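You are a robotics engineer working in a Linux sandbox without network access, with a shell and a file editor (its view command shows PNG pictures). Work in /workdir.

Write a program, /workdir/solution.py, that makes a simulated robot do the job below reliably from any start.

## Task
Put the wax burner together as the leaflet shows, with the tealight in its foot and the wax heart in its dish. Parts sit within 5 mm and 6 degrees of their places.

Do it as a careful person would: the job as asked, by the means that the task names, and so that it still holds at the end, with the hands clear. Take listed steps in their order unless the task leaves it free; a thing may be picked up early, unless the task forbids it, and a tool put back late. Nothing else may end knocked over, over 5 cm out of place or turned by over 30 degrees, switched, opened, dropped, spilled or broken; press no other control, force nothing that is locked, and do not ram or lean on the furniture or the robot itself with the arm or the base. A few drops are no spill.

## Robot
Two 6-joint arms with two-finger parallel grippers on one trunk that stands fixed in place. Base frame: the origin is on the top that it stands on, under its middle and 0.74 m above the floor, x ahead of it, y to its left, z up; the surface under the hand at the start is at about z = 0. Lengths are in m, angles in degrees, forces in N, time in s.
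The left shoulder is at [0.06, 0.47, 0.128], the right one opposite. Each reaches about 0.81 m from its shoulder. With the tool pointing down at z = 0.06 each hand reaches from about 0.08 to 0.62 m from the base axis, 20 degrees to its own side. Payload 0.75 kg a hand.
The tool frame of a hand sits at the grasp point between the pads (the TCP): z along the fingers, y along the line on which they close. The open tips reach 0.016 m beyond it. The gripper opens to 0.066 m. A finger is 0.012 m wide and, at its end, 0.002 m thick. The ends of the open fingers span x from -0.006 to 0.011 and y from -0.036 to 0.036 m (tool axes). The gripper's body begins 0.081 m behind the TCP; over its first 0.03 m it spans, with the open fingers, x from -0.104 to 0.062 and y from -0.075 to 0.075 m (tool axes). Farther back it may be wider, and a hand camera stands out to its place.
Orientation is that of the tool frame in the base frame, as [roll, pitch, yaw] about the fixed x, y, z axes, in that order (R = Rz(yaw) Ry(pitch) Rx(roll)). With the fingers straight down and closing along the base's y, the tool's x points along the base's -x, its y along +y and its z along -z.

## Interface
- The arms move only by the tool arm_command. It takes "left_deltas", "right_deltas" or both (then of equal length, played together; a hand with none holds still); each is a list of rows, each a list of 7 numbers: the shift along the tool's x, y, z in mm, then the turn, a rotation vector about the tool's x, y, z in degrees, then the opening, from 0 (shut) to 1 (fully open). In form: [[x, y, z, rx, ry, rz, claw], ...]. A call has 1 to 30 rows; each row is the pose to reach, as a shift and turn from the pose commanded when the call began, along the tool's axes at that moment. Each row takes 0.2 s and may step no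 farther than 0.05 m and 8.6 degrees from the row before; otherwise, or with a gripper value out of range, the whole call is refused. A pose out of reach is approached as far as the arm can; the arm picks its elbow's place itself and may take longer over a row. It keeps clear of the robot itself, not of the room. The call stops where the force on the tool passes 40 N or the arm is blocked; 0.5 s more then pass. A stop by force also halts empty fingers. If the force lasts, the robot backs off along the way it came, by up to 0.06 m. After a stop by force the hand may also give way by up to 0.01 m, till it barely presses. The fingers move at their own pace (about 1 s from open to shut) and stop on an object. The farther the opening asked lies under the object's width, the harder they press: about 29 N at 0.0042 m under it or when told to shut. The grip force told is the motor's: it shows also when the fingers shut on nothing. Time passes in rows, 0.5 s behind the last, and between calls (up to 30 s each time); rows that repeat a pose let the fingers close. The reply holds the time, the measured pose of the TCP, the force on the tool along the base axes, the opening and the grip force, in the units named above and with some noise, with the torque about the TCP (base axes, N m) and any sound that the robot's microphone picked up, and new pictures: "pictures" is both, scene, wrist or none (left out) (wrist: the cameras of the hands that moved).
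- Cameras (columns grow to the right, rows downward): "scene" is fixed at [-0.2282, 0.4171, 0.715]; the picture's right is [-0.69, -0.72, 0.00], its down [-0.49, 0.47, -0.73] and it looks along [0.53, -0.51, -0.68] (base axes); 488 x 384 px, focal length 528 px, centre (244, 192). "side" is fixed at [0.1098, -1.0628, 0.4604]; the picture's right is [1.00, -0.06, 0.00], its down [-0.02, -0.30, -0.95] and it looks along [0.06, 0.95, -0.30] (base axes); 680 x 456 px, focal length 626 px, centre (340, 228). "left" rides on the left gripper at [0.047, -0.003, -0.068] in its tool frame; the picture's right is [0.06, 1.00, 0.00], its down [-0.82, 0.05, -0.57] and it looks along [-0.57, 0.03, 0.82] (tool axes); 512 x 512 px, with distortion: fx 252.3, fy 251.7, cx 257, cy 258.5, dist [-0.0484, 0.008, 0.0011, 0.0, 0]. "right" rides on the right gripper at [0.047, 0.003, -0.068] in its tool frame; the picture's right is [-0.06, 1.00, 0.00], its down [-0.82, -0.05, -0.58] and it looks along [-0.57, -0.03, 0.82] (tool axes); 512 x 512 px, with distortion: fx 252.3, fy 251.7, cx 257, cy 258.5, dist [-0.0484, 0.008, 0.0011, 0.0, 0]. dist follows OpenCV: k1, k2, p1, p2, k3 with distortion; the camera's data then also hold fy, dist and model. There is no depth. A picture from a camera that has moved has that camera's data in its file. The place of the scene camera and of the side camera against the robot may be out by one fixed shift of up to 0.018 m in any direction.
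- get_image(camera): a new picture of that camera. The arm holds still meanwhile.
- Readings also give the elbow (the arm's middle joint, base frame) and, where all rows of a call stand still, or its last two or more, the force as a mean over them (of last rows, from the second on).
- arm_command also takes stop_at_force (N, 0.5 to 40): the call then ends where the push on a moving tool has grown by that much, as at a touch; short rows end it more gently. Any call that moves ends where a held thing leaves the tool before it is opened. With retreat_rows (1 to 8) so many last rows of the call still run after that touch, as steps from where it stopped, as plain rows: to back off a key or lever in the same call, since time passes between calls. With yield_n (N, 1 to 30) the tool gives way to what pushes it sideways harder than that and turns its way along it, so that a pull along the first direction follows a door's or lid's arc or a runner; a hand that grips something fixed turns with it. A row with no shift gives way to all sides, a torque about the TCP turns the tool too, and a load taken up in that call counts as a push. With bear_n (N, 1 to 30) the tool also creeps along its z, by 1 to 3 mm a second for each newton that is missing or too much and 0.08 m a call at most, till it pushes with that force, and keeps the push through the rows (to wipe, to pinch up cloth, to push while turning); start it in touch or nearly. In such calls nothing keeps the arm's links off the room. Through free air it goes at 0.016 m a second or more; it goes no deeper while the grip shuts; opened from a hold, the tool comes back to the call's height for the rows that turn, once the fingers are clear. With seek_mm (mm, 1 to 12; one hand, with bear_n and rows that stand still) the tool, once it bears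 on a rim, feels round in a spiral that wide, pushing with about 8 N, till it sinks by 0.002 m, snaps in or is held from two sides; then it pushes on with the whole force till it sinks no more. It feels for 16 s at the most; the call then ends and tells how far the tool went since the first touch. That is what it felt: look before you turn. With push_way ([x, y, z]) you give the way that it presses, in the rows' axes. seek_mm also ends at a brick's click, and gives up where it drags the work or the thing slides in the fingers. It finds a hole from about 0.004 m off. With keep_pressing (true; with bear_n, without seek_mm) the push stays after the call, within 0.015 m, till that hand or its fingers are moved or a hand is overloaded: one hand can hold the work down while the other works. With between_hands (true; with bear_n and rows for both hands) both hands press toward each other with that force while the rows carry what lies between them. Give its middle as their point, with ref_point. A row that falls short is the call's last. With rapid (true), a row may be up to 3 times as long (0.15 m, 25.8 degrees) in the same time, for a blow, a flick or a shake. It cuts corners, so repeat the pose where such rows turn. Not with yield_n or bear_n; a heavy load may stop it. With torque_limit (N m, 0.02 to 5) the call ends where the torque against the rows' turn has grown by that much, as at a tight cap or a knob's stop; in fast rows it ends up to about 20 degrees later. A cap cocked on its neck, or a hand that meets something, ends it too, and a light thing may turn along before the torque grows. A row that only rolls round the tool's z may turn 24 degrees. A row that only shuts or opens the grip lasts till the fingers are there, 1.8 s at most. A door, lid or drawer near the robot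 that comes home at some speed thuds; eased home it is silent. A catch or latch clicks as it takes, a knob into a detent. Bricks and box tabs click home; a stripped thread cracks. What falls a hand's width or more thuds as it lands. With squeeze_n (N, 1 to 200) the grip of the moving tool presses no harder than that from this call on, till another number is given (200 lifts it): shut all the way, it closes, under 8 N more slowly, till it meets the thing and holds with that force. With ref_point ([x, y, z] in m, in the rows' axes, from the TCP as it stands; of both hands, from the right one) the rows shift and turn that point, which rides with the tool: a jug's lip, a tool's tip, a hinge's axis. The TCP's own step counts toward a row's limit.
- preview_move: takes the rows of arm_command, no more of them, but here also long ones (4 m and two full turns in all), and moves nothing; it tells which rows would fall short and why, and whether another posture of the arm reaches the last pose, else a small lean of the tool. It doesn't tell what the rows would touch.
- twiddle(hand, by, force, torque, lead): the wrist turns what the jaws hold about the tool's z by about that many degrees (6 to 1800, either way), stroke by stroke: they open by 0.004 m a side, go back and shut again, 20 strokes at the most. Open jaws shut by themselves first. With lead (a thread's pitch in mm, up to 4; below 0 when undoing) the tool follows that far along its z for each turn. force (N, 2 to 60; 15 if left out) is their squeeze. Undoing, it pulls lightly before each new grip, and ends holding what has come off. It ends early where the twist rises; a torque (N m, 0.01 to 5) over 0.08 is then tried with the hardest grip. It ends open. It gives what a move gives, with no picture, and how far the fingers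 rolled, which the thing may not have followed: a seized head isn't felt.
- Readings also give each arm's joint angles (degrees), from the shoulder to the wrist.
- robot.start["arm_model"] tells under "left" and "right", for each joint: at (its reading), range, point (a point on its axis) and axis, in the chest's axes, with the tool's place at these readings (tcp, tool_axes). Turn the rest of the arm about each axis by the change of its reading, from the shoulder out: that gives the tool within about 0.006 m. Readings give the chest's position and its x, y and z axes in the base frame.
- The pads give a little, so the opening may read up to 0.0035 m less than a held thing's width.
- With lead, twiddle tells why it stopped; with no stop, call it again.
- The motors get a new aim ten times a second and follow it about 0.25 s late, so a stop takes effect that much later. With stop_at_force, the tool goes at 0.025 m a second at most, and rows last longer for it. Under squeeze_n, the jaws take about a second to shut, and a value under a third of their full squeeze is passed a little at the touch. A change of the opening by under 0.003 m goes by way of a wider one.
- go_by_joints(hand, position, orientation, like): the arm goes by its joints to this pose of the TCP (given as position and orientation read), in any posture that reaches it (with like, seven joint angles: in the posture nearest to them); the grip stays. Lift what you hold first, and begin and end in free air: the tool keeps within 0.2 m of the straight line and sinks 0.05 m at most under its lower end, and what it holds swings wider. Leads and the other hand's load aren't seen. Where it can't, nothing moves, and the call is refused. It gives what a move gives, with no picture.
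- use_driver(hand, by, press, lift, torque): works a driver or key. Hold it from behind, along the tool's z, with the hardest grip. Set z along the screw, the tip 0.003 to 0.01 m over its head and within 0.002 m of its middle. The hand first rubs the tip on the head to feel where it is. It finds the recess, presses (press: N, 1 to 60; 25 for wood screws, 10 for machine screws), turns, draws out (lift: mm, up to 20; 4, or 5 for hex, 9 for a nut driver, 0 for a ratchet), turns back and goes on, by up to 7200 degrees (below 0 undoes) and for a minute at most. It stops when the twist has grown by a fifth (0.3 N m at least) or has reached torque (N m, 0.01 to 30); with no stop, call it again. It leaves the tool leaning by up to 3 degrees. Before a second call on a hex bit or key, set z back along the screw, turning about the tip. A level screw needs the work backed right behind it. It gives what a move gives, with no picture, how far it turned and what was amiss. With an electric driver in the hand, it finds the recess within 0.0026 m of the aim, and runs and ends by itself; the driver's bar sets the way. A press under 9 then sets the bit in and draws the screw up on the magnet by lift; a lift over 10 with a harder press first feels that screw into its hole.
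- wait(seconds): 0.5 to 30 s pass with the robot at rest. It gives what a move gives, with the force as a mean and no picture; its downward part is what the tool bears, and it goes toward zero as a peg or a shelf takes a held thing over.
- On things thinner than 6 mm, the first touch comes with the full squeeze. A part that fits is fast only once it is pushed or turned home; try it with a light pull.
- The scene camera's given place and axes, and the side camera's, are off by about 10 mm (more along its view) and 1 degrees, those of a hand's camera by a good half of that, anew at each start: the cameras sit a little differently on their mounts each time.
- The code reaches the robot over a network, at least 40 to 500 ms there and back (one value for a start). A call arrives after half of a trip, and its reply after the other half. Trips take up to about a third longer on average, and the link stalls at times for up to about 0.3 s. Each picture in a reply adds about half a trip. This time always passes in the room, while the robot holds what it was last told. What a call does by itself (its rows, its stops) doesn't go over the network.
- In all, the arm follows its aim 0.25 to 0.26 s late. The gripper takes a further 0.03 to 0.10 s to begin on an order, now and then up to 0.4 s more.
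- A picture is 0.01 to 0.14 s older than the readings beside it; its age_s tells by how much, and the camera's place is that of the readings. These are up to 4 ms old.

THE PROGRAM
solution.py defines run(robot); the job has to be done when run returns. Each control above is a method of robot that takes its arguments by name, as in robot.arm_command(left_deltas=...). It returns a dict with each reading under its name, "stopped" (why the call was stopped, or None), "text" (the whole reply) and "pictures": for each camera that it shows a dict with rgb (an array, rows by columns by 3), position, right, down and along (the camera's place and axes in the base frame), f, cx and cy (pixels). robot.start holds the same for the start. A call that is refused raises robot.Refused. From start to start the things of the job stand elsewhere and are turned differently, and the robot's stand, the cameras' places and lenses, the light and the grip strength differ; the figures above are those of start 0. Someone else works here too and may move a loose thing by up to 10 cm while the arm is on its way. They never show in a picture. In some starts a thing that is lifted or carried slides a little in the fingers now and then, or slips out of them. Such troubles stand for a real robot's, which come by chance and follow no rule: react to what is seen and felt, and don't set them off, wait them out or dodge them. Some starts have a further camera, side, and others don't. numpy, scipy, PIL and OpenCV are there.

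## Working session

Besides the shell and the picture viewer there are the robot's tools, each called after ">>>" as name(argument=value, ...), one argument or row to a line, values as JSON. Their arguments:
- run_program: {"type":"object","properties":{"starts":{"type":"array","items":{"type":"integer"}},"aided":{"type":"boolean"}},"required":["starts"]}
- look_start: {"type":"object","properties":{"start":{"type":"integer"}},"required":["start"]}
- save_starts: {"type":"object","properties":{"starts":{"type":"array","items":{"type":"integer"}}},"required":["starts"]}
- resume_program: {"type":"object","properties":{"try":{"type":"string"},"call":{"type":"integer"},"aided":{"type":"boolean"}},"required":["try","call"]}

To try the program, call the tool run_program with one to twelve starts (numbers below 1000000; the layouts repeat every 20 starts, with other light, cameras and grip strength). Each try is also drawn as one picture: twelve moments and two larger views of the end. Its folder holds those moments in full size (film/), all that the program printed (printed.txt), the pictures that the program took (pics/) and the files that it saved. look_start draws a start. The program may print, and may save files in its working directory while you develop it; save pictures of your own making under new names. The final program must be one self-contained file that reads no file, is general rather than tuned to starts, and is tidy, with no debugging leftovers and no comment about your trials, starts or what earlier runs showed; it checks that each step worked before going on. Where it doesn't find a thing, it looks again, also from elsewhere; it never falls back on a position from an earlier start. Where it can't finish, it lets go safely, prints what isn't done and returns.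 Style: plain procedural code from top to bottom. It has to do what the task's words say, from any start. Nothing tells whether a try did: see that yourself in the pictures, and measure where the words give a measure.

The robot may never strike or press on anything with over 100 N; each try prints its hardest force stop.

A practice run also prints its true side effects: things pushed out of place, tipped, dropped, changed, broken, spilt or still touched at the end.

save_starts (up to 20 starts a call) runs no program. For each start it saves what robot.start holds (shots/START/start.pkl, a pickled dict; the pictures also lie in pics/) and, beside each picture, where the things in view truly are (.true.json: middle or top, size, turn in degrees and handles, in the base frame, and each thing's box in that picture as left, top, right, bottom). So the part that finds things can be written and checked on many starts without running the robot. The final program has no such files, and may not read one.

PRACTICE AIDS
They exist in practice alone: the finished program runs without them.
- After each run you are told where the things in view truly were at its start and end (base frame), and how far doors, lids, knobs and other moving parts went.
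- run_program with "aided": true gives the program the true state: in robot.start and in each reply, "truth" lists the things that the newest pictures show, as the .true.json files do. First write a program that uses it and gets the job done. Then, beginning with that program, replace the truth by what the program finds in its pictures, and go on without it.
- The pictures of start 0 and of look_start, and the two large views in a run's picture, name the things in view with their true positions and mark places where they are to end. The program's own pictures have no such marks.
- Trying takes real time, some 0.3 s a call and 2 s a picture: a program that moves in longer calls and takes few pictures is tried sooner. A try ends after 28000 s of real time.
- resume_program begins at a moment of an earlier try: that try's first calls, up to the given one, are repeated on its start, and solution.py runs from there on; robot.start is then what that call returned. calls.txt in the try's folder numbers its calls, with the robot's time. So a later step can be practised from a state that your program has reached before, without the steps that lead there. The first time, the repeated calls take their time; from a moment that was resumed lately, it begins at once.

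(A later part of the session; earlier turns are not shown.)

View /workdir/tmp/m_scene.png

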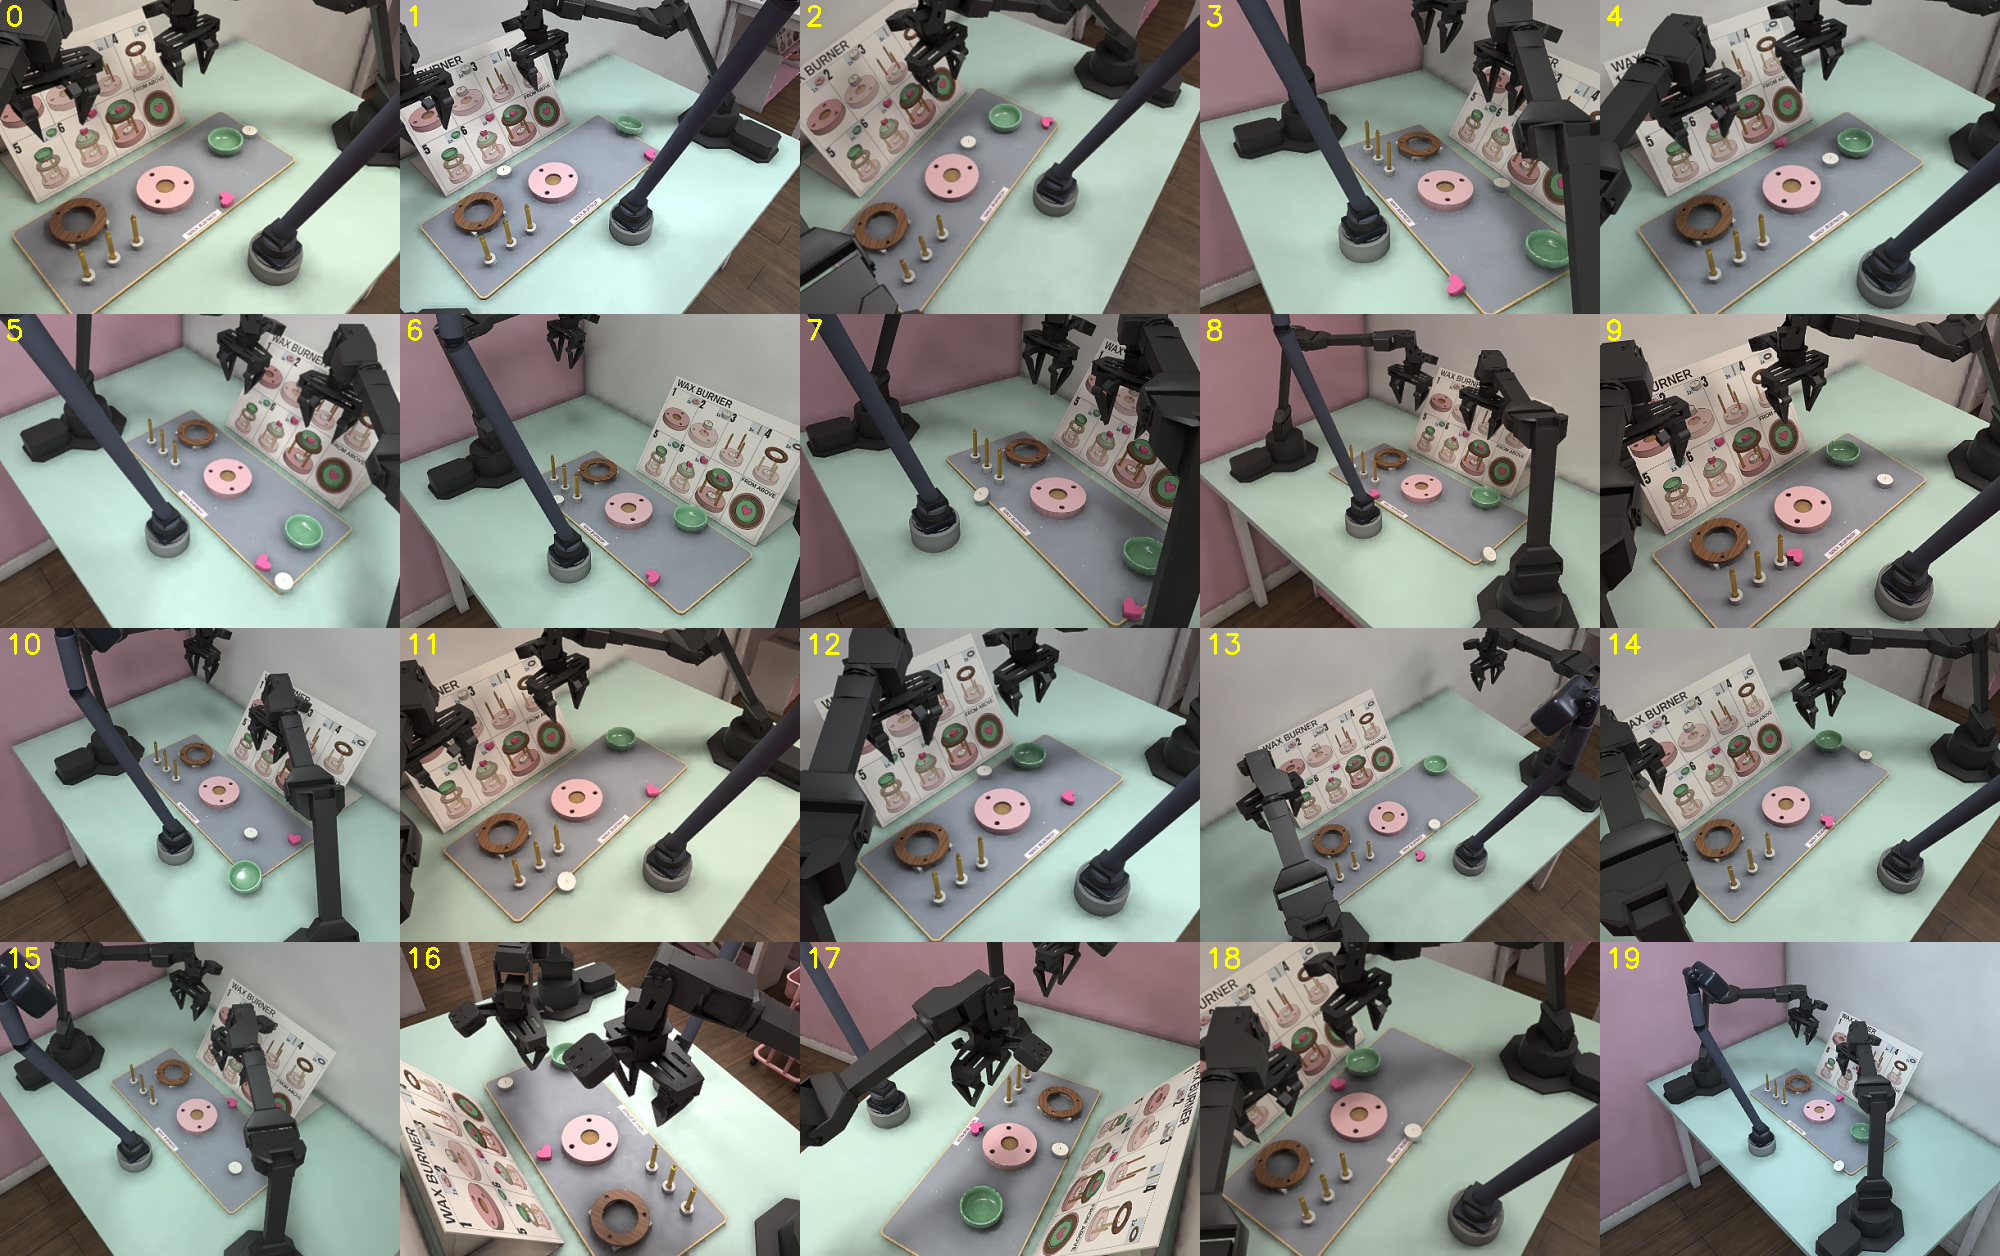

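View /workdir/tmp/m_left.png

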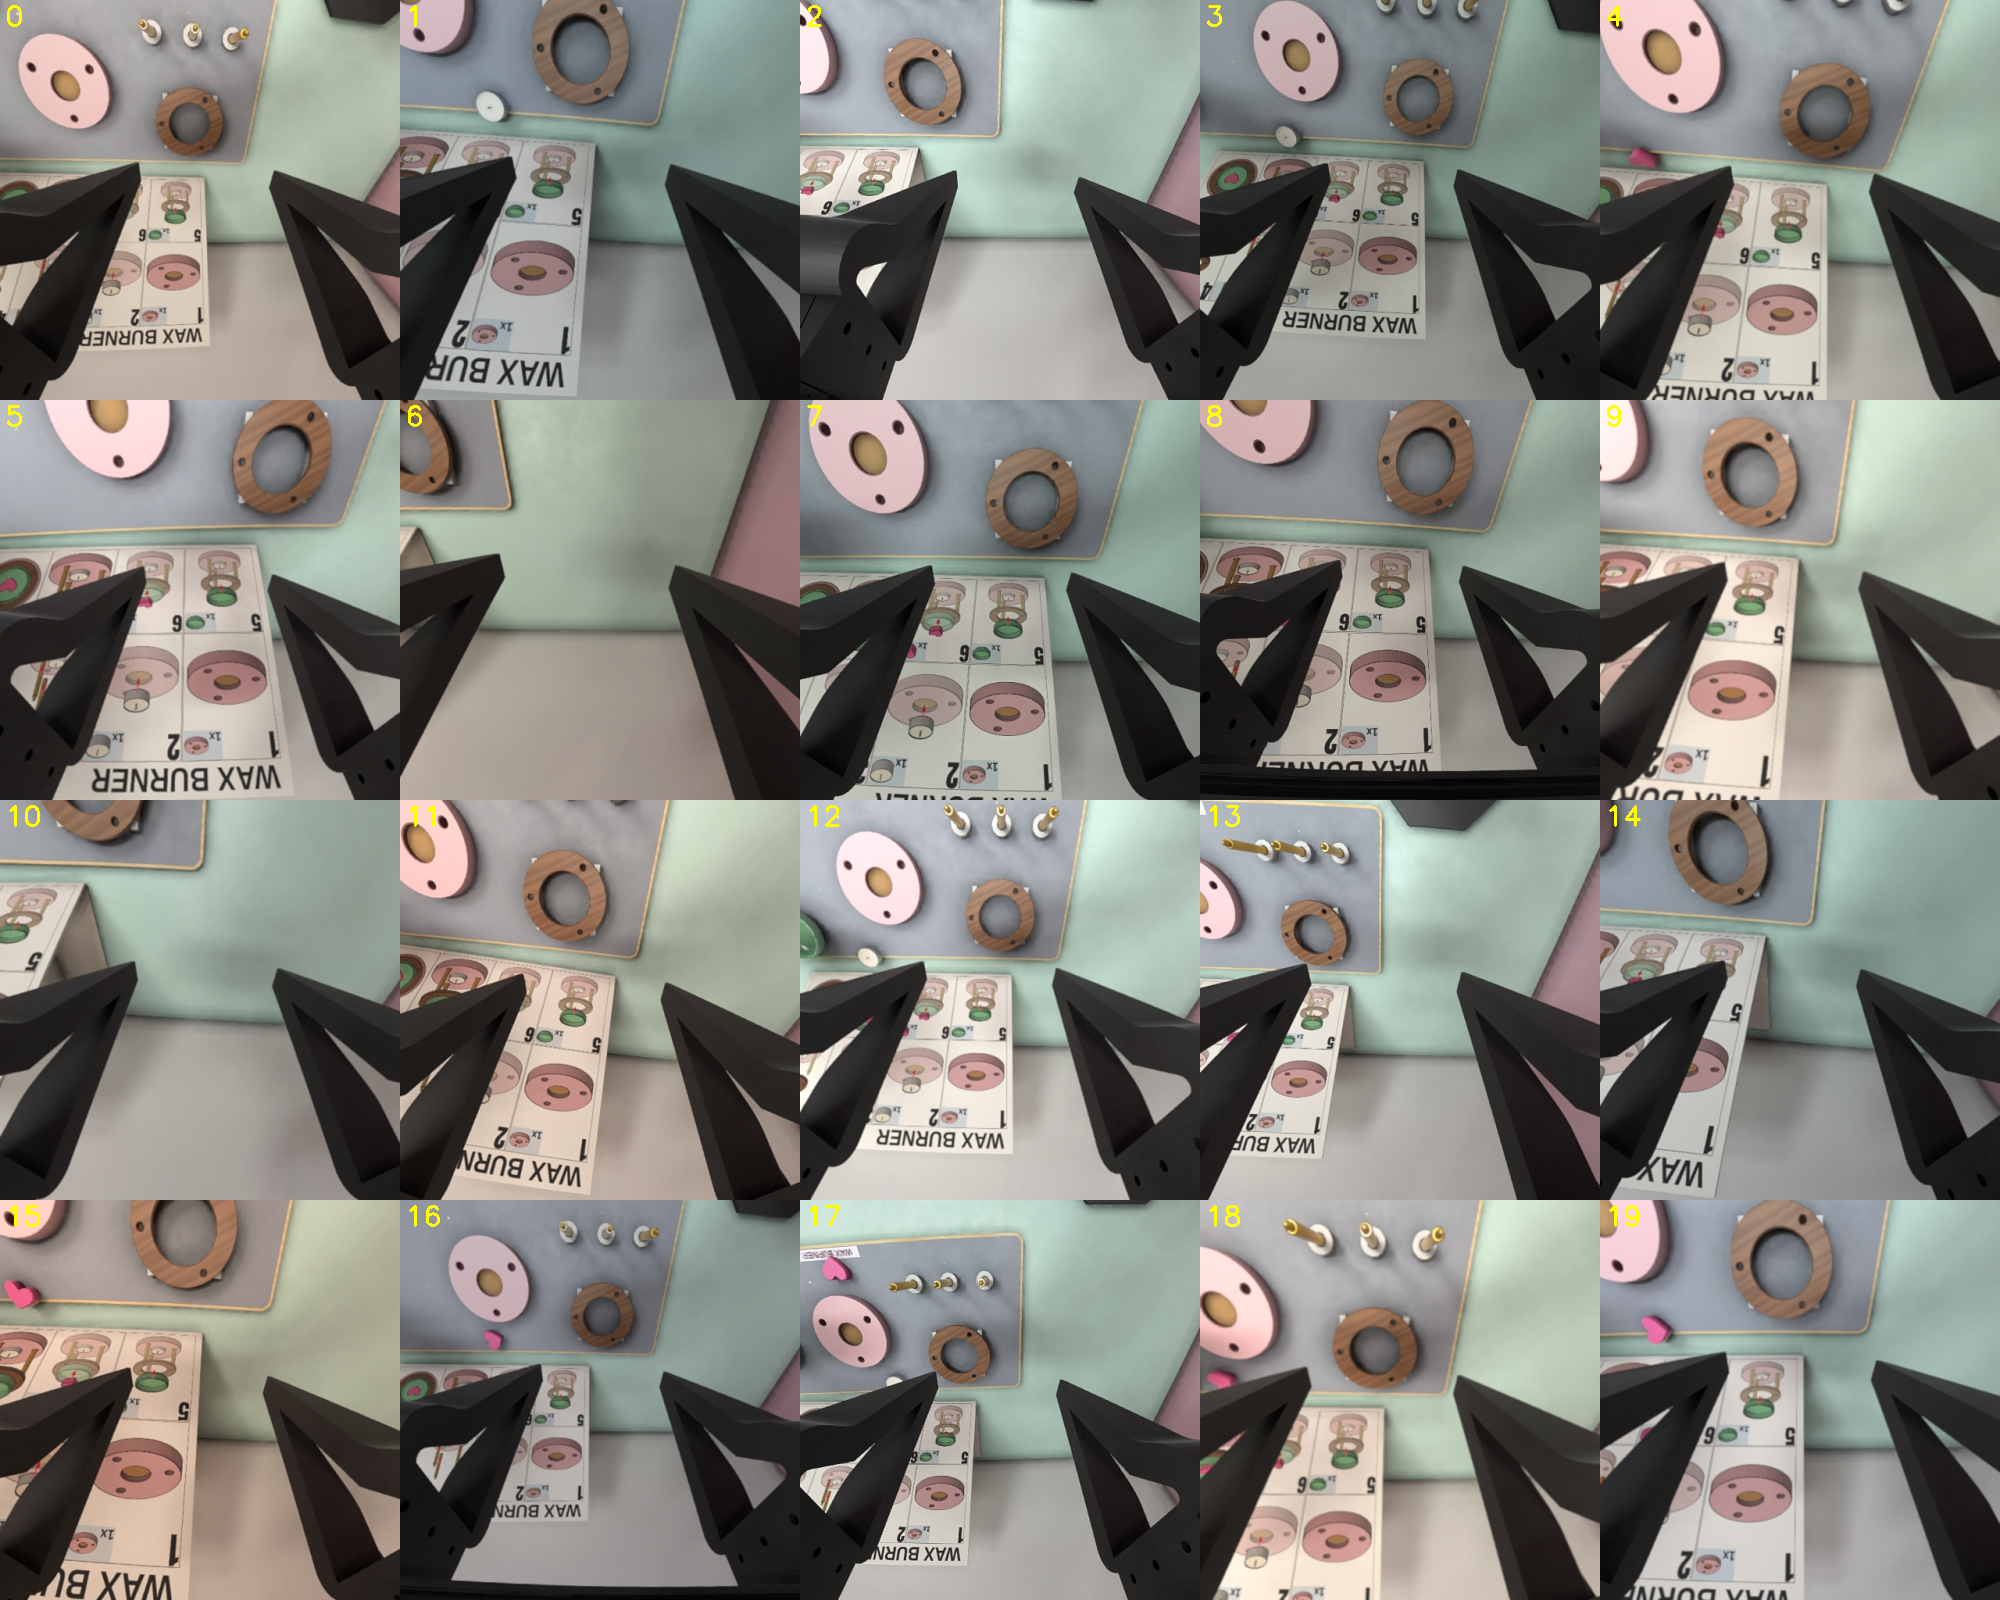

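View /workdir/tmp/m_right.png

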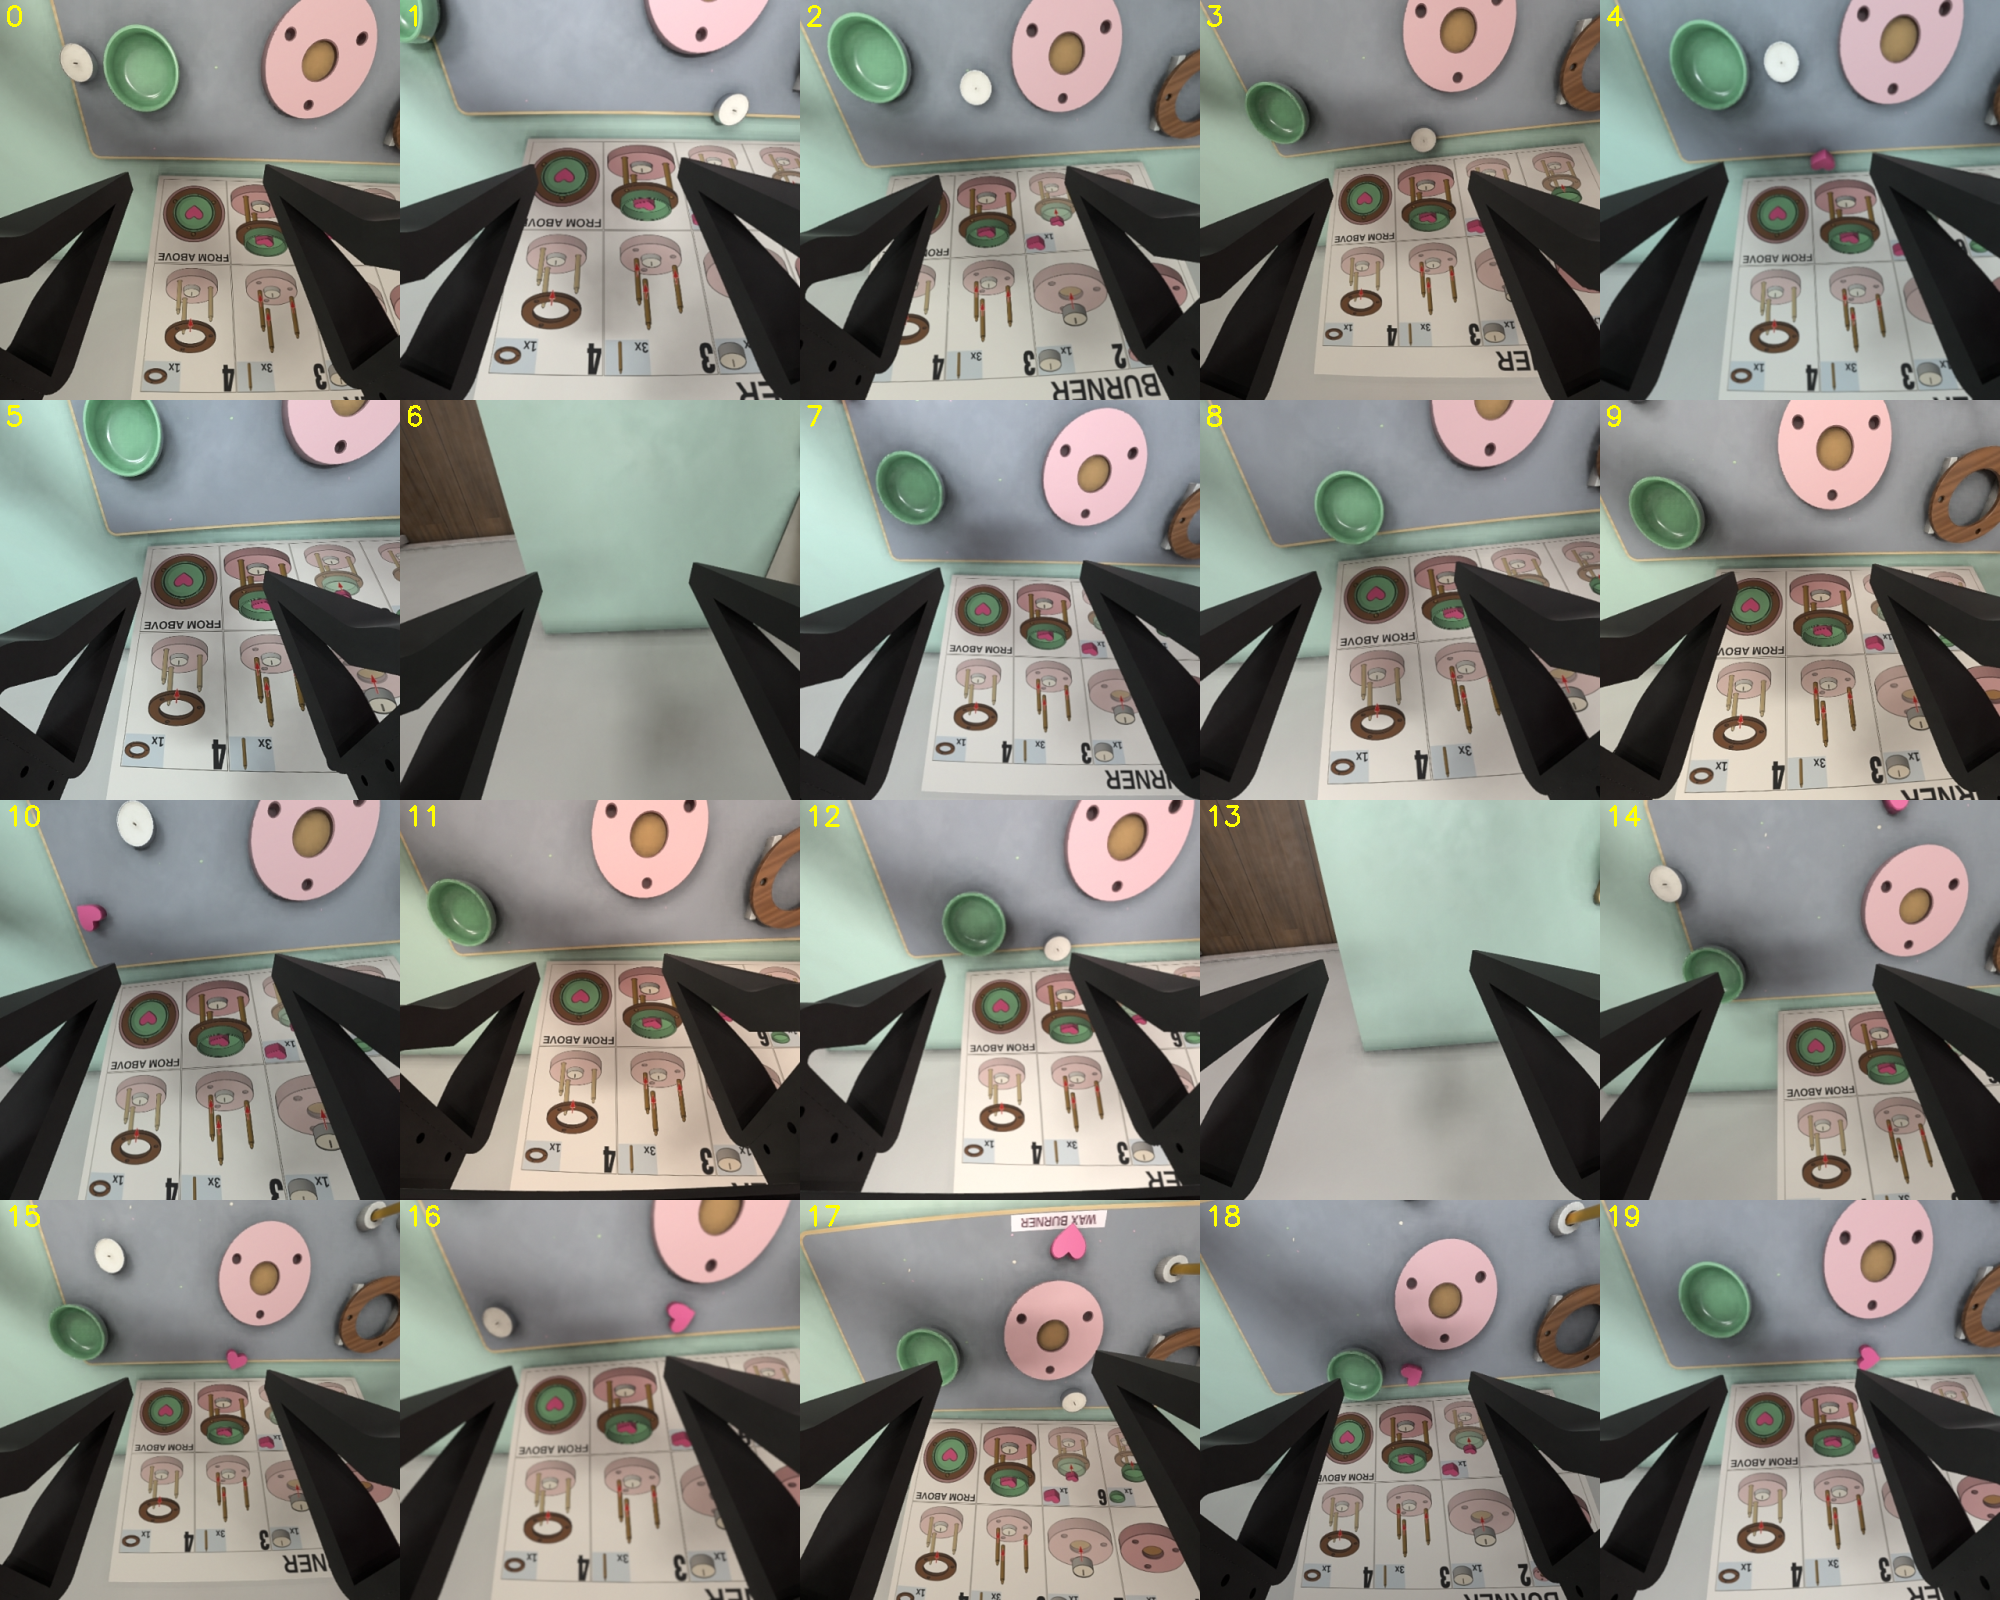

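View /workdir/tmp/m_side.png

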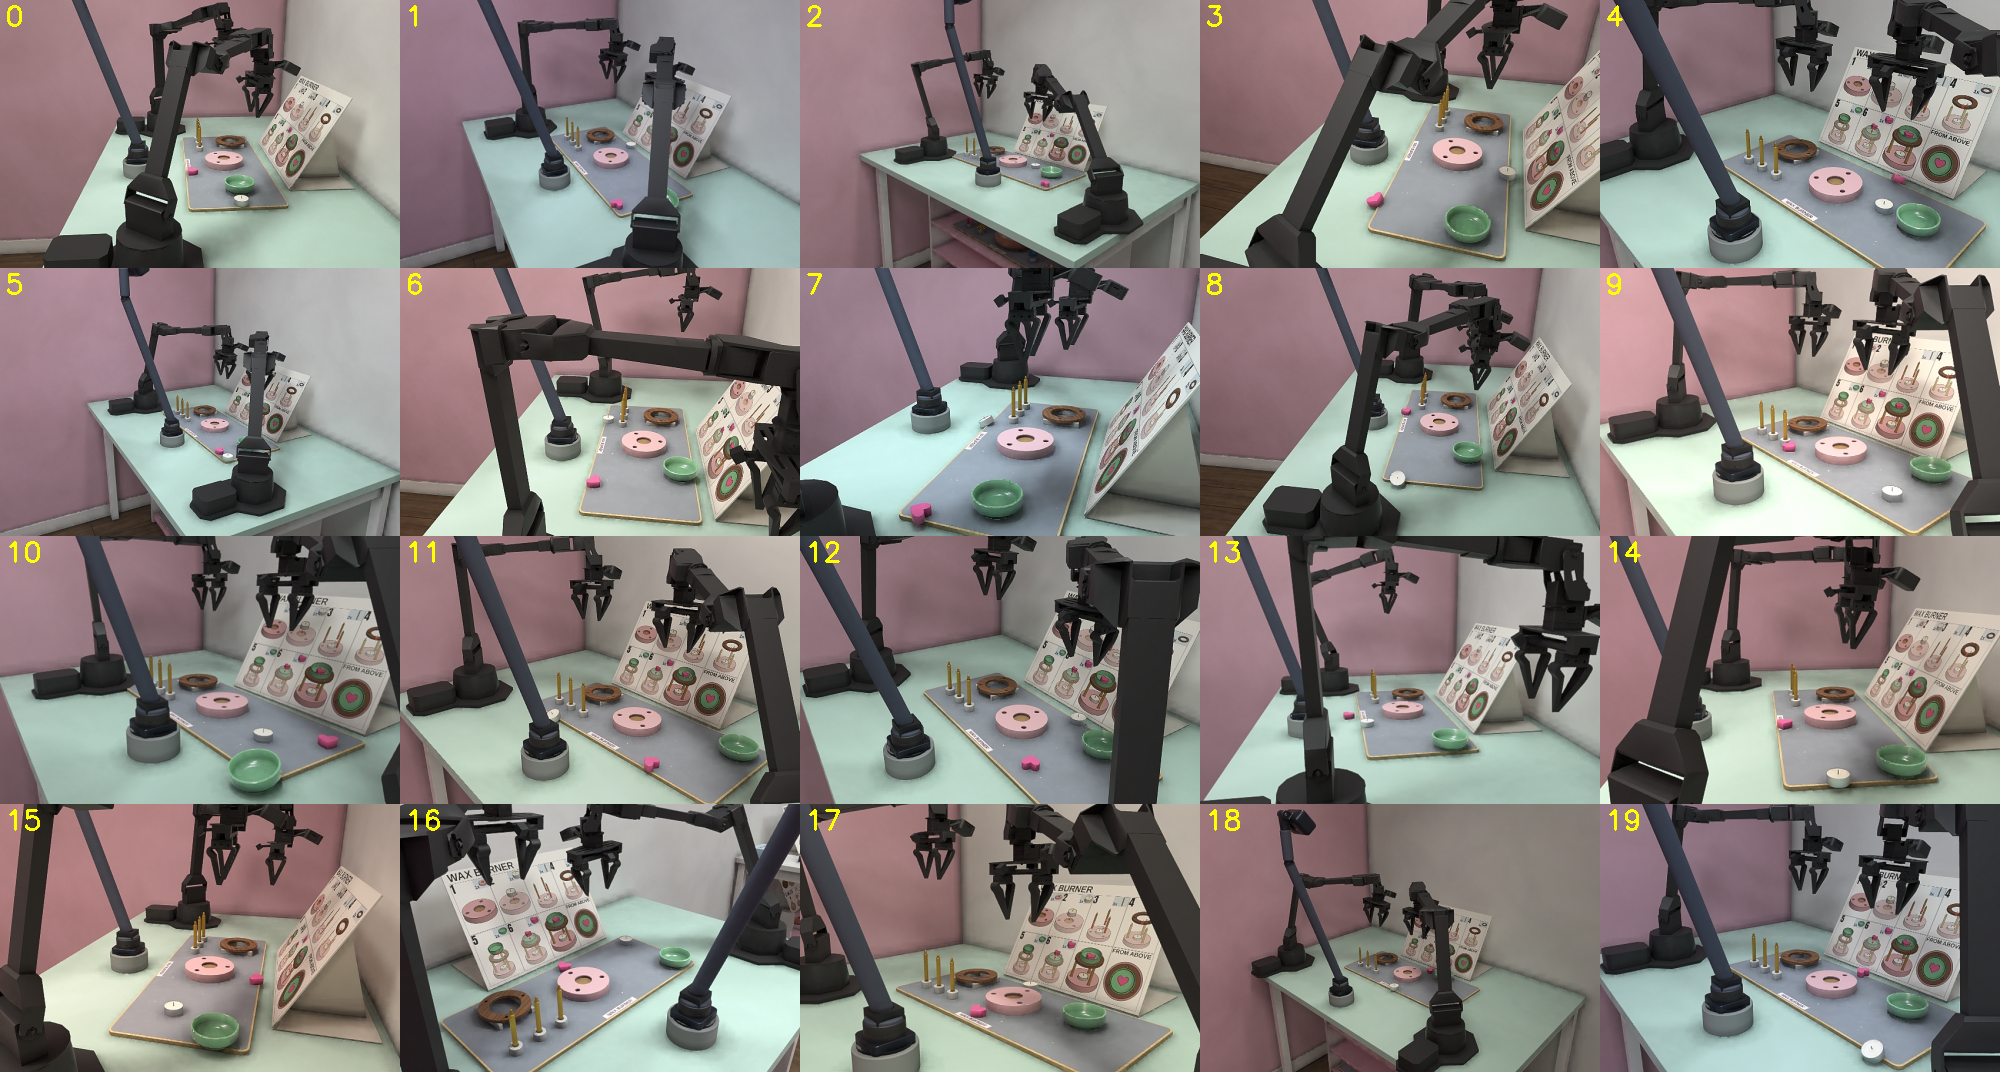

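```bash
cd /workdir; cat > dev/truth.py <<'E'
import json,glob
def truth(i):
    seen={}
    for f in glob.glob(f'/workdir/shots/{i}/pics/*.true.json'):
        for t in json.load(open(f))['things']:
            seen[(t['name'],tuple(t['centre']))]=t
    return [seen[k] for k in sorted(seen)]
if __name__=='__main__':
    for i in range(20):
        print('---',i)
        for t in truth(i): print('  ',t['name'],t['centre'],t['size'],t['yaw'],t['tilt'] or '', [k for k in t if k not in('name','centre','size','yaw','tilt','foot_top_z','box')] or '')
E
python3 dev/truth.py
```

```text
--- 0
   brass leg [0.203, 0.17, 0.058] [0.01, 0.01, 0.096] -90.0  
   brass leg [0.203, 0.225, 0.058] [0.01, 0.01, 0.096] -90.0  
   brass leg [0.203, 0.28, 0.058] [0.01, 0.01, 0.096] -90.0  
   burner foot [0.273, 0.04, 0.02] [0.124, 0.124, 0.022] -90.0  
   green wax dish [0.289, -0.161, 0.024] [0.084, 0.084, 0.029] 91.0  
   large pink wax heart [0.163, -0.039, 0.017] [0.035, 0.03, 0.016] -38.0  
   wax burner board [0.273, 0.04, 0.013] [0.6, 0.26, 0.026] -90.0  
   wax burner leaflet [0.531, 0.049, 0.133] [0.42, 0.193, 0.265] -91.0  
   white tealight [0.28, -0.239, 0.017] [0.038, 0.038, 0.016] 4.0  
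   wooden ring [0.323, 0.225, 0.027] [0.112, 0.112, 0.008] -60.0  
--- 1
   brass leg [0.153, 0.17, 0.058] [0.01, 0.01, 0.096] -90.0  
   brass leg [0.153, 0.225, 0.058] [0.01, 0.01, 0.096] -90.0  
   brass leg [0.153, 0.28, 0.058] [0.01, 0.01, 0.096] -90.0  
   burner foot [0.223, 0.04, 0.02] [0.124, 0.124, 0.022] -90.0  
   green wax dish [0.232, -0.267, 0.022] [0.084, 0.084, 0.029] -147.0 15 
   large pink wax heart [0.113, -0.216, 0.017] [0.035, 0.03, 0.016] 121.0  
   wax burner board [0.223, 0.04, 0.013] [0.6, 0.26, 0.026] -90.0  
   wax burner leaflet [0.483, 0.04, 0.133] [0.42, 0.193, 0.265] -90.0  
   white tealight [0.343, 0.104, 0.017] [0.038, 0.038, 0.016] 64.0  
   wooden ring [0.273, 0.225, 0.027] [0.112, 0.112, 0.008] -60.0  
--- 2
   brass leg [0.153, 0.22, 0.058] [0.01, 0.01, 0.096] -90.0  
   brass leg [0.153, 0.275, 0.058] [0.01, 0.01, 0.096] -90.0  
   brass leg [0.153, 0.33, 0.058] [0.01, 0.01, 0.096] -90.0  
   burner foot [0.223, 0.09, 0.02] [0.124, 0.124, 0.022] -90.0  
   green wax dish [0.216, -0.131, 0.024] [0.084, 0.084, 0.029] 118.0  
   large pink wax heart [0.124, -0.184, 0.017] [0.035, 0.03, 0.016] 86.0  
   wax burner board [0.223, 0.09, 0.013] [0.6, 0.26, 0.026] -90.0  
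   wax burner leaflet [0.469, 0.033, 0.133] [0.42, 0.193, 0.265] -90.0  
   white tealight [0.252, -0.017, 0.017] [0.038, 0.038, 0.016] -51.0  
   wooden ring [0.273, 0.275, 0.027] [0.112, 0.112, 0.008] -60.0  
--- 3
   brass leg [0.153, 0.17, 0.058] [0.01, 0.01, 0.096] -90.0  
   brass leg [0.153, 0.225, 0.058] [0.01, 0.01, 0.096] -90.0  
   brass leg [0.153, 0.28, 0.058] [0.01, 0.01, 0.096] -90.0  
   burner foot [0.223, 0.04, 0.02] [0.124, 0.124, 0.022] -90.0  
   green wax dish [0.279, -0.211, 0.024] [0.084, 0.084, 0.029] 71.0  
   large pink wax heart [0.087, -0.184, 0.015] [0.035, 0.03, 0.016] 44.0 23 
   wax burner board [0.223, 0.04, 0.013] [0.6, 0.26, 0.026] -90.0  
   wax burner leaflet [0.483, 0.04, 0.133] [0.42, 0.193, 0.265] -90.0  
   white tealight [0.347, -0.008, 0.017] [0.038, 0.038, 0.016] 43.0  
   wooden ring [0.273, 0.225, 0.027] [0.112, 0.112, 0.008] -60.0  
--- 4
   brass leg [0.203, 0.12, 0.058] [0.01, 0.01, 0.096] -90.0  
   brass leg [0.203, 0.175, 0.058] [0.01, 0.01, 0.096] -90.0  
   brass leg [0.203, 0.23, 0.058] [0.01, 0.01, 0.096] -90.0  
   burner foot [0.273, -0.01, 0.02] [0.124, 0.124, 0.022] -90.0  
   green wax dish [0.284, -0.215, 0.024] [0.084, 0.084, 0.029] 175.0  
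   large pink wax heart [0.409, -0.09, 0.015] [0.035, 0.03, 0.016] -97.0 29 
   wax burner board [0.273, -0.01, 0.013] [0.6, 0.26, 0.026] -90.0  
   wax burner leaflet [0.533, -0.01, 0.133] [0.42, 0.193, 0.265] -90.0  
   white tealight [0.285, -0.136, 0.017] [0.038, 0.038, 0.016] 89.0  
   wooden ring [0.323, 0.175, 0.027] [0.112, 0.112, 0.008] -60.0  
--- 5
   brass leg [0.153, 0.17, 0.058] [0.01, 0.01, 0.096] -90.0  
   brass leg [0.153, 0.225, 0.058] [0.01, 0.01, 0.096] -90.0  
   brass leg [0.153, 0.28, 0.058] [0.01, 0.01, 0.096] -90.0  
   burner foot [0.223, 0.04, 0.02] [0.124, 0.124, 0.022] -90.0  
   green wax dish [0.238, -0.194, 0.024] [0.084, 0.084, 0.029] 150.0  
   large pink wax heart [0.112, -0.187, 0.017] [0.035, 0.03, 0.016] -115.0  
   wax burner board [0.223, 0.04, 0.013] [0.6, 0.26, 0.026] -90.0  
   wax burner leaflet [0.473, 0.005, 0.133] [0.42, 0.193, 0.265] -91.0  
   white tealight [0.114, -0.245, 0.017] [0.038, 0.038, 0.016] 1.0  
   wooden ring [0.273, 0.225, 0.027] [0.112, 0.112, 0.008] -60.0  
--- 6
   brass leg [0.153, 0.17, 0.058] [0.01, 0.01, 0.096] -90.0  
   brass leg [0.153, 0.225, 0.058] [0.01, 0.01, 0.096] -90.0  
   brass leg [0.153, 0.28, 0.058] [0.01, 0.01, 0.096] -90.0  
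   green wax dish [0.316, -0.089, 0.024] [0.084, 0.084, 0.029] -96.0  
   large pink wax heart [0.115, -0.158, 0.017] [0.035, 0.03, 0.016] 58.0  
   white tealight [0.104, 0.196, 0.017] [0.038, 0.038, 0.016] 121.0  
   wooden ring [0.273, 0.225, 0.027] [0.112, 0.112, 0.008] -60.0  
--- 7
   brass leg [0.203, 0.07, 0.058] [0.01, 0.01, 0.096] -90.0  
   brass leg [0.203, 0.125, 0.058] [0.01, 0.01, 0.096] -90.0  
   brass leg [0.203, 0.18, 0.058] [0.01, 0.01, 0.096] -90.0  
   burner foot [0.273, -0.06, 0.02] [0.124, 0.124, 0.022] -90.0  
   green wax dish [0.293, -0.29, 0.024] [0.084, 0.084, 0.029] -76.0  
   large pink wax heart [0.184, -0.353, 0.017] [0.035, 0.03, 0.016] -92.0  
   wax burner board [0.273, -0.06, 0.013] [0.6, 0.26, 0.026] -90.0  
   wax burner leaflet [0.529, -0.052, 0.133] [0.42, 0.193, 0.265] -91.0  
   white tealight [0.138, 0.042, 0.015] [0.038, 0.038, 0.016] -120.0 28 
   wooden ring [0.323, 0.125, 0.027] [0.112, 0.112, 0.008] -60.0  
--- 8
   brass leg [0.153, 0.12, 0.058] [0.01, 0.01, 0.096] -90.0  
   brass leg [0.153, 0.175, 0.058] [0.01, 0.01, 0.096] -90.0  
   brass leg [0.153, 0.23, 0.058] [0.01, 0.01, 0.096] -90.0  
   burner foot [0.223, -0.01, 0.02] [0.124, 0.124, 0.022] -90.0  
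   green wax dish [0.313, -0.177, 0.024] [0.084, 0.084, 0.029] -172.0  
   large pink wax heart [0.105, 0.07, 0.017] [0.035, 0.03, 0.016] 31.0  
   wax burner board [0.223, -0.01, 0.013] [0.6, 0.26, 0.026] -90.0  
   wax burner leaflet [0.483, -0.01, 0.133] [0.42, 0.193, 0.265] -90.0  
   white tealight [0.137, -0.314, 0.016] [0.038, 0.038, 0.016] 168.0 30 
   wooden ring [0.273, 0.175, 0.027] [0.112, 0.112, 0.008] -60.0  
--- 9
   brass leg [0.203, 0.12, 0.058] [0.01, 0.01, 0.096] -90.0  
   brass leg [0.203, 0.175, 0.058] [0.01, 0.01, 0.096] -90.0  
   brass leg [0.203, 0.23, 0.058] [0.01, 0.01, 0.096] -90.0  
   burner foot [0.273, -0.01, 0.02] [0.124, 0.124, 0.022] -90.0  
   green wax dish [0.336, -0.213, 0.024] [0.084, 0.084, 0.029] -164.0  
   large pink wax heart [0.194, 0.086, 0.017] [0.035, 0.03, 0.016] 4.0  
   wax burner board [0.273, -0.01, 0.013] [0.6, 0.26, 0.026] -90.0  
   wax burner leaflet [0.52, 0.028, 0.133] [0.42, 0.193, 0.265] -91.0  
   white tealight [0.206, -0.216, 0.017] [0.038, 0.038, 0.016] -54.0  
   wooden ring [0.323, 0.175, 0.027] [0.112, 0.112, 0.008] -60.0  
--- 10
   brass leg [0.153, 0.22, 0.058] [0.01, 0.01, 0.096] -90.0  
   brass leg [0.153, 0.275, 0.058] [0.01, 0.01, 0.096] -90.0  
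   brass leg [0.153, 0.33, 0.058] [0.01, 0.01, 0.096] -90.0  
   burner foot [0.223, 0.09, 0.02] [0.124, 0.124, 0.022] -90.0  
   green wax dish [0.084, -0.191, 0.022] [0.084, 0.084, 0.029] -97.0 14 
   large pink wax heart [0.272, -0.178, 0.017] [0.035, 0.03, 0.016] -53.0  
   wax burner board [0.223, 0.09, 0.013] [0.6, 0.26, 0.026] -90.0  
   wax burner leaflet [0.474, 0.031, 0.133] [0.42, 0.193, 0.265] -88.0  
   white tealight [0.192, -0.09, 0.017] [0.038, 0.038, 0.016] 60.0  
   wooden ring [0.273, 0.275, 0.027] [0.112, 0.112, 0.008] -60.0  
--- 11
   brass leg [0.203, 0.12, 0.058] [0.01, 0.01, 0.096] -90.0  
   brass leg [0.203, 0.175, 0.058] [0.01, 0.01, 0.096] -90.0  
   brass leg [0.203, 0.23, 0.058] [0.01, 0.01, 0.096] -90.0  
   burner foot [0.273, -0.01, 0.02] [0.124, 0.124, 0.022] -90.0  
   green wax dish [0.338, -0.253, 0.024] [0.084, 0.084, 0.029] 34.0  
   large pink wax heart [0.156, -0.155, 0.017] [0.035, 0.03, 0.016] 180.0  
   wax burner board [0.273, -0.01, 0.013] [0.6, 0.26, 0.026] -90.0  
   wax burner leaflet [0.527, 0.046, 0.133] [0.42, 0.193, 0.265] -92.0  
   white tealight [0.136, 0.165, 0.014] [0.038, 0.038, 0.016] -27.0 24 
   wooden ring [0.323, 0.175, 0.027] [0.112, 0.112, 0.008] -60.0  
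--- 12
   brass leg [0.203, 0.12, 0.058] [0.01, 0.01, 0.096] -90.0  
   brass leg [0.203, 0.175, 0.058] [0.01, 0.01, 0.096] -90.0  
   brass leg [0.203, 0.23, 0.058] [0.01, 0.01, 0.096] -90.0  
   burner foot [0.273, -0.01, 0.02] [0.124, 0.124, 0.022] -90.0  
   green wax dish [0.353, -0.187, 0.024] [0.084, 0.084, 0.029] 28.0  
   large pink wax heart [0.197, -0.146, 0.017] [0.035, 0.03, 0.016] 135.0  
   wax burner board [0.273, -0.01, 0.013] [0.6, 0.26, 0.026] -90.0  
   wax burner leaflet [0.533, -0.01, 0.133] [0.42, 0.193, 0.265] -90.0  
   white tealight [0.397, -0.073, 0.017] [0.038, 0.038, 0.016] -89.0  
   wooden ring [0.323, 0.175, 0.027] [0.112, 0.112, 0.008] -60.0  
--- 13
   brass leg [0.203, 0.22, 0.058] [0.01, 0.01, 0.096] -90.0  
   brass leg [0.203, 0.275, 0.058] [0.01, 0.01, 0.096] -90.0  
   brass leg [0.203, 0.33, 0.058] [0.01, 0.01, 0.096] -90.0  
   burner foot [0.273, 0.09, 0.02] [0.124, 0.124, 0.022] -90.0  
   green wax dish [0.338, -0.18, 0.024] [0.084, 0.084, 0.029] 66.0  
   large pink wax heart [0.109, 0.098, 0.008] [0.035, 0.03, 0.016] -33.0  
   wax burner board [0.273, 0.09, 0.013] [0.6, 0.26, 0.026] -90.0  
   white tealight [0.159, -0.005, 0.017] [0.038, 0.038, 0.016] -30.0  
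   wooden ring [0.323, 0.275, 0.027] [0.112, 0.112, 0.008] -60.0  
--- 14
   brass leg [0.253, 0.17, 0.058] [0.01, 0.01, 0.096] -90.0  
   brass leg [0.253, 0.225, 0.058] [0.01, 0.01, 0.096] -90.0  
   brass leg [0.253, 0.28, 0.058] [0.01, 0.01, 0.096] -90.0  
   burner foot [0.323, 0.04, 0.02] [0.124, 0.124, 0.022] -90.0  
   green wax dish [0.397, -0.225, 0.024] [0.084, 0.084, 0.029] -109.0  
   large pink wax heart [0.211, 0.002, 0.017] [0.035, 0.03, 0.016] -14.0  
   wax burner board [0.323, 0.04, 0.013] [0.6, 0.26, 0.026] -90.0  
   wax burner leaflet [0.571, 0.064, 0.133] [0.42, 0.193, 0.265] -89.0  
   white tealight [0.281, -0.255, 0.017] [0.038, 0.038, 0.016] -177.0  
   wooden ring [0.373, 0.225, 0.027] [0.112, 0.112, 0.008] -60.0  
--- 15
   brass leg [0.153, 0.12, 0.058] [0.01, 0.01, 0.096] -90.0  
   brass leg [0.153, 0.175, 0.058] [0.01, 0.01, 0.096] -90.0  
   brass leg [0.153, 0.23, 0.058] [0.01, 0.01, 0.096] -90.0  
   burner foot [0.223, -0.01, 0.02] [0.124, 0.124, 0.022] -90.0  
   green wax dish [0.29, -0.287, 0.024] [0.084, 0.084, 0.029] 55.0  
   large pink wax heart [0.346, -0.039, 0.017] [0.035, 0.03, 0.016] 68.0  
   wax burner board [0.223, -0.01, 0.013] [0.6, 0.26, 0.026] -90.0  
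   wax burner leaflet [0.483, -0.01, 0.133] [0.42, 0.193, 0.265] -90.0  
   white tealight [0.193, -0.217, 0.017] [0.038, 0.038, 0.016] 174.0  
   wooden ring [0.273, 0.175, 0.027] [0.112, 0.112, 0.008] -60.0  
--- 16
   brass leg [0.203, 0.17, 0.058] [0.01, 0.01, 0.096] -90.0  
   brass leg [0.203, 0.225, 0.058] [0.01, 0.01, 0.096] -90.0  
   brass leg [0.203, 0.28, 0.058] [0.01, 0.01, 0.096] -90.0  
   burner foot [0.273, 0.04, 0.02] [0.124, 0.124, 0.022] -90.0  
   green wax dish [0.182, -0.212, 0.024] [0.084, 0.084, 0.029] 12.0  
   large pink wax heart [0.372, 0.019, 0.017] [0.035, 0.03, 0.016] -165.0  
   wax burner board [0.273, 0.04, 0.013] [0.6, 0.26, 0.026] -90.0  
   wax burner leaflet [0.53, -0.006, 0.133] [0.42, 0.193, 0.265] -90.0  
   white tealight [0.357, -0.216, 0.017] [0.038, 0.038, 0.016] 10.0  
   wooden ring [0.323, 0.225, 0.027] [0.112, 0.112, 0.008] -60.0  
--- 17
   brass leg [0.253, 0.17, 0.058] [0.01, 0.01, 0.096] -90.0  
   brass leg [0.253, 0.225, 0.058] [0.01, 0.01, 0.096] -90.0  
   brass leg [0.253, 0.28, 0.058] [0.01, 0.01, 0.096] -90.0  
   burner foot [0.323, 0.04, 0.02] [0.124, 0.124, 0.022] -90.0  
   green wax dish [0.347, -0.127, 0.024] [0.084, 0.084, 0.029] -80.0  
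   large pink wax heart [0.225, 0.051, 0.017] [0.035, 0.03, 0.016] -94.0  
   wax burner board [0.323, 0.04, 0.013] [0.6, 0.26, 0.026] -90.0  
   wax burner leaflet [0.576, 0.028, 0.133] [0.42, 0.193, 0.265] -92.0  
   white tealight [0.429, 0.084, 0.017] [0.038, 0.038, 0.016] -120.0  
   wooden ring [0.373, 0.225, 0.027] [0.112, 0.112, 0.008] -60.0  
--- 18
   brass leg [0.253, 0.07, 0.058] [0.01, 0.01, 0.096] -90.0  
   brass leg [0.253, 0.125, 0.058] [0.01, 0.01, 0.096] -90.0  
   brass leg [0.253, 0.18, 0.058] [0.01, 0.01, 0.096] -90.0  
   burner foot [0.323, -0.06, 0.02] [0.124, 0.124, 0.022] -90.0  
   green wax dish [0.415, -0.193, 0.024] [0.084, 0.084, 0.029] 96.0  
   large pink wax heart [0.426, -0.105, 0.017] [0.035, 0.03, 0.016] -157.0  
   wax burner board [0.323, -0.06, 0.013] [0.6, 0.26, 0.026] -90.0  
   wax burner leaflet [0.578, -0.074, 0.133] [0.42, 0.193, 0.265] -90.0  
   white tealight [0.203, -0.095, 0.017] [0.038, 0.038, 0.016] 176.0  
   wooden ring [0.373, 0.125, 0.027] [0.112, 0.112, 0.008] -60.0  
--- 19
   brass leg [0.203, 0.12, 0.058] [0.01, 0.01, 0.096] -90.0  
   brass leg [0.203, 0.175, 0.058] [0.01, 0.01, 0.096] -90.0  
   brass leg [0.203, 0.23, 0.058] [0.01, 0.01, 0.096] -90.0  
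   burner foot [0.273, -0.01, 0.02] [0.124, 0.124, 0.022] -90.0  
   green wax dish [0.308, -0.203, 0.024] [0.084, 0.084, 0.029] -61.0  
   large pink wax heart [0.394, 0.001, 0.017] [0.035, 0.03, 0.016] 178.0  
   wax burner board [0.273, -0.01, 0.013] [0.6, 0.26, 0.026] -90.0  
   wax burner leaflet [0.533, -0.01, 0.133] [0.42, 0.193, 0.265] -90.0  
   white tealight [0.138, -0.259, 0.015] [0.038, 0.038, 0.016] 158.0 28 
   wooden ring [0.323, 0.175, 0.027] [0.112, 0.112, 0.008] -60.0  
```

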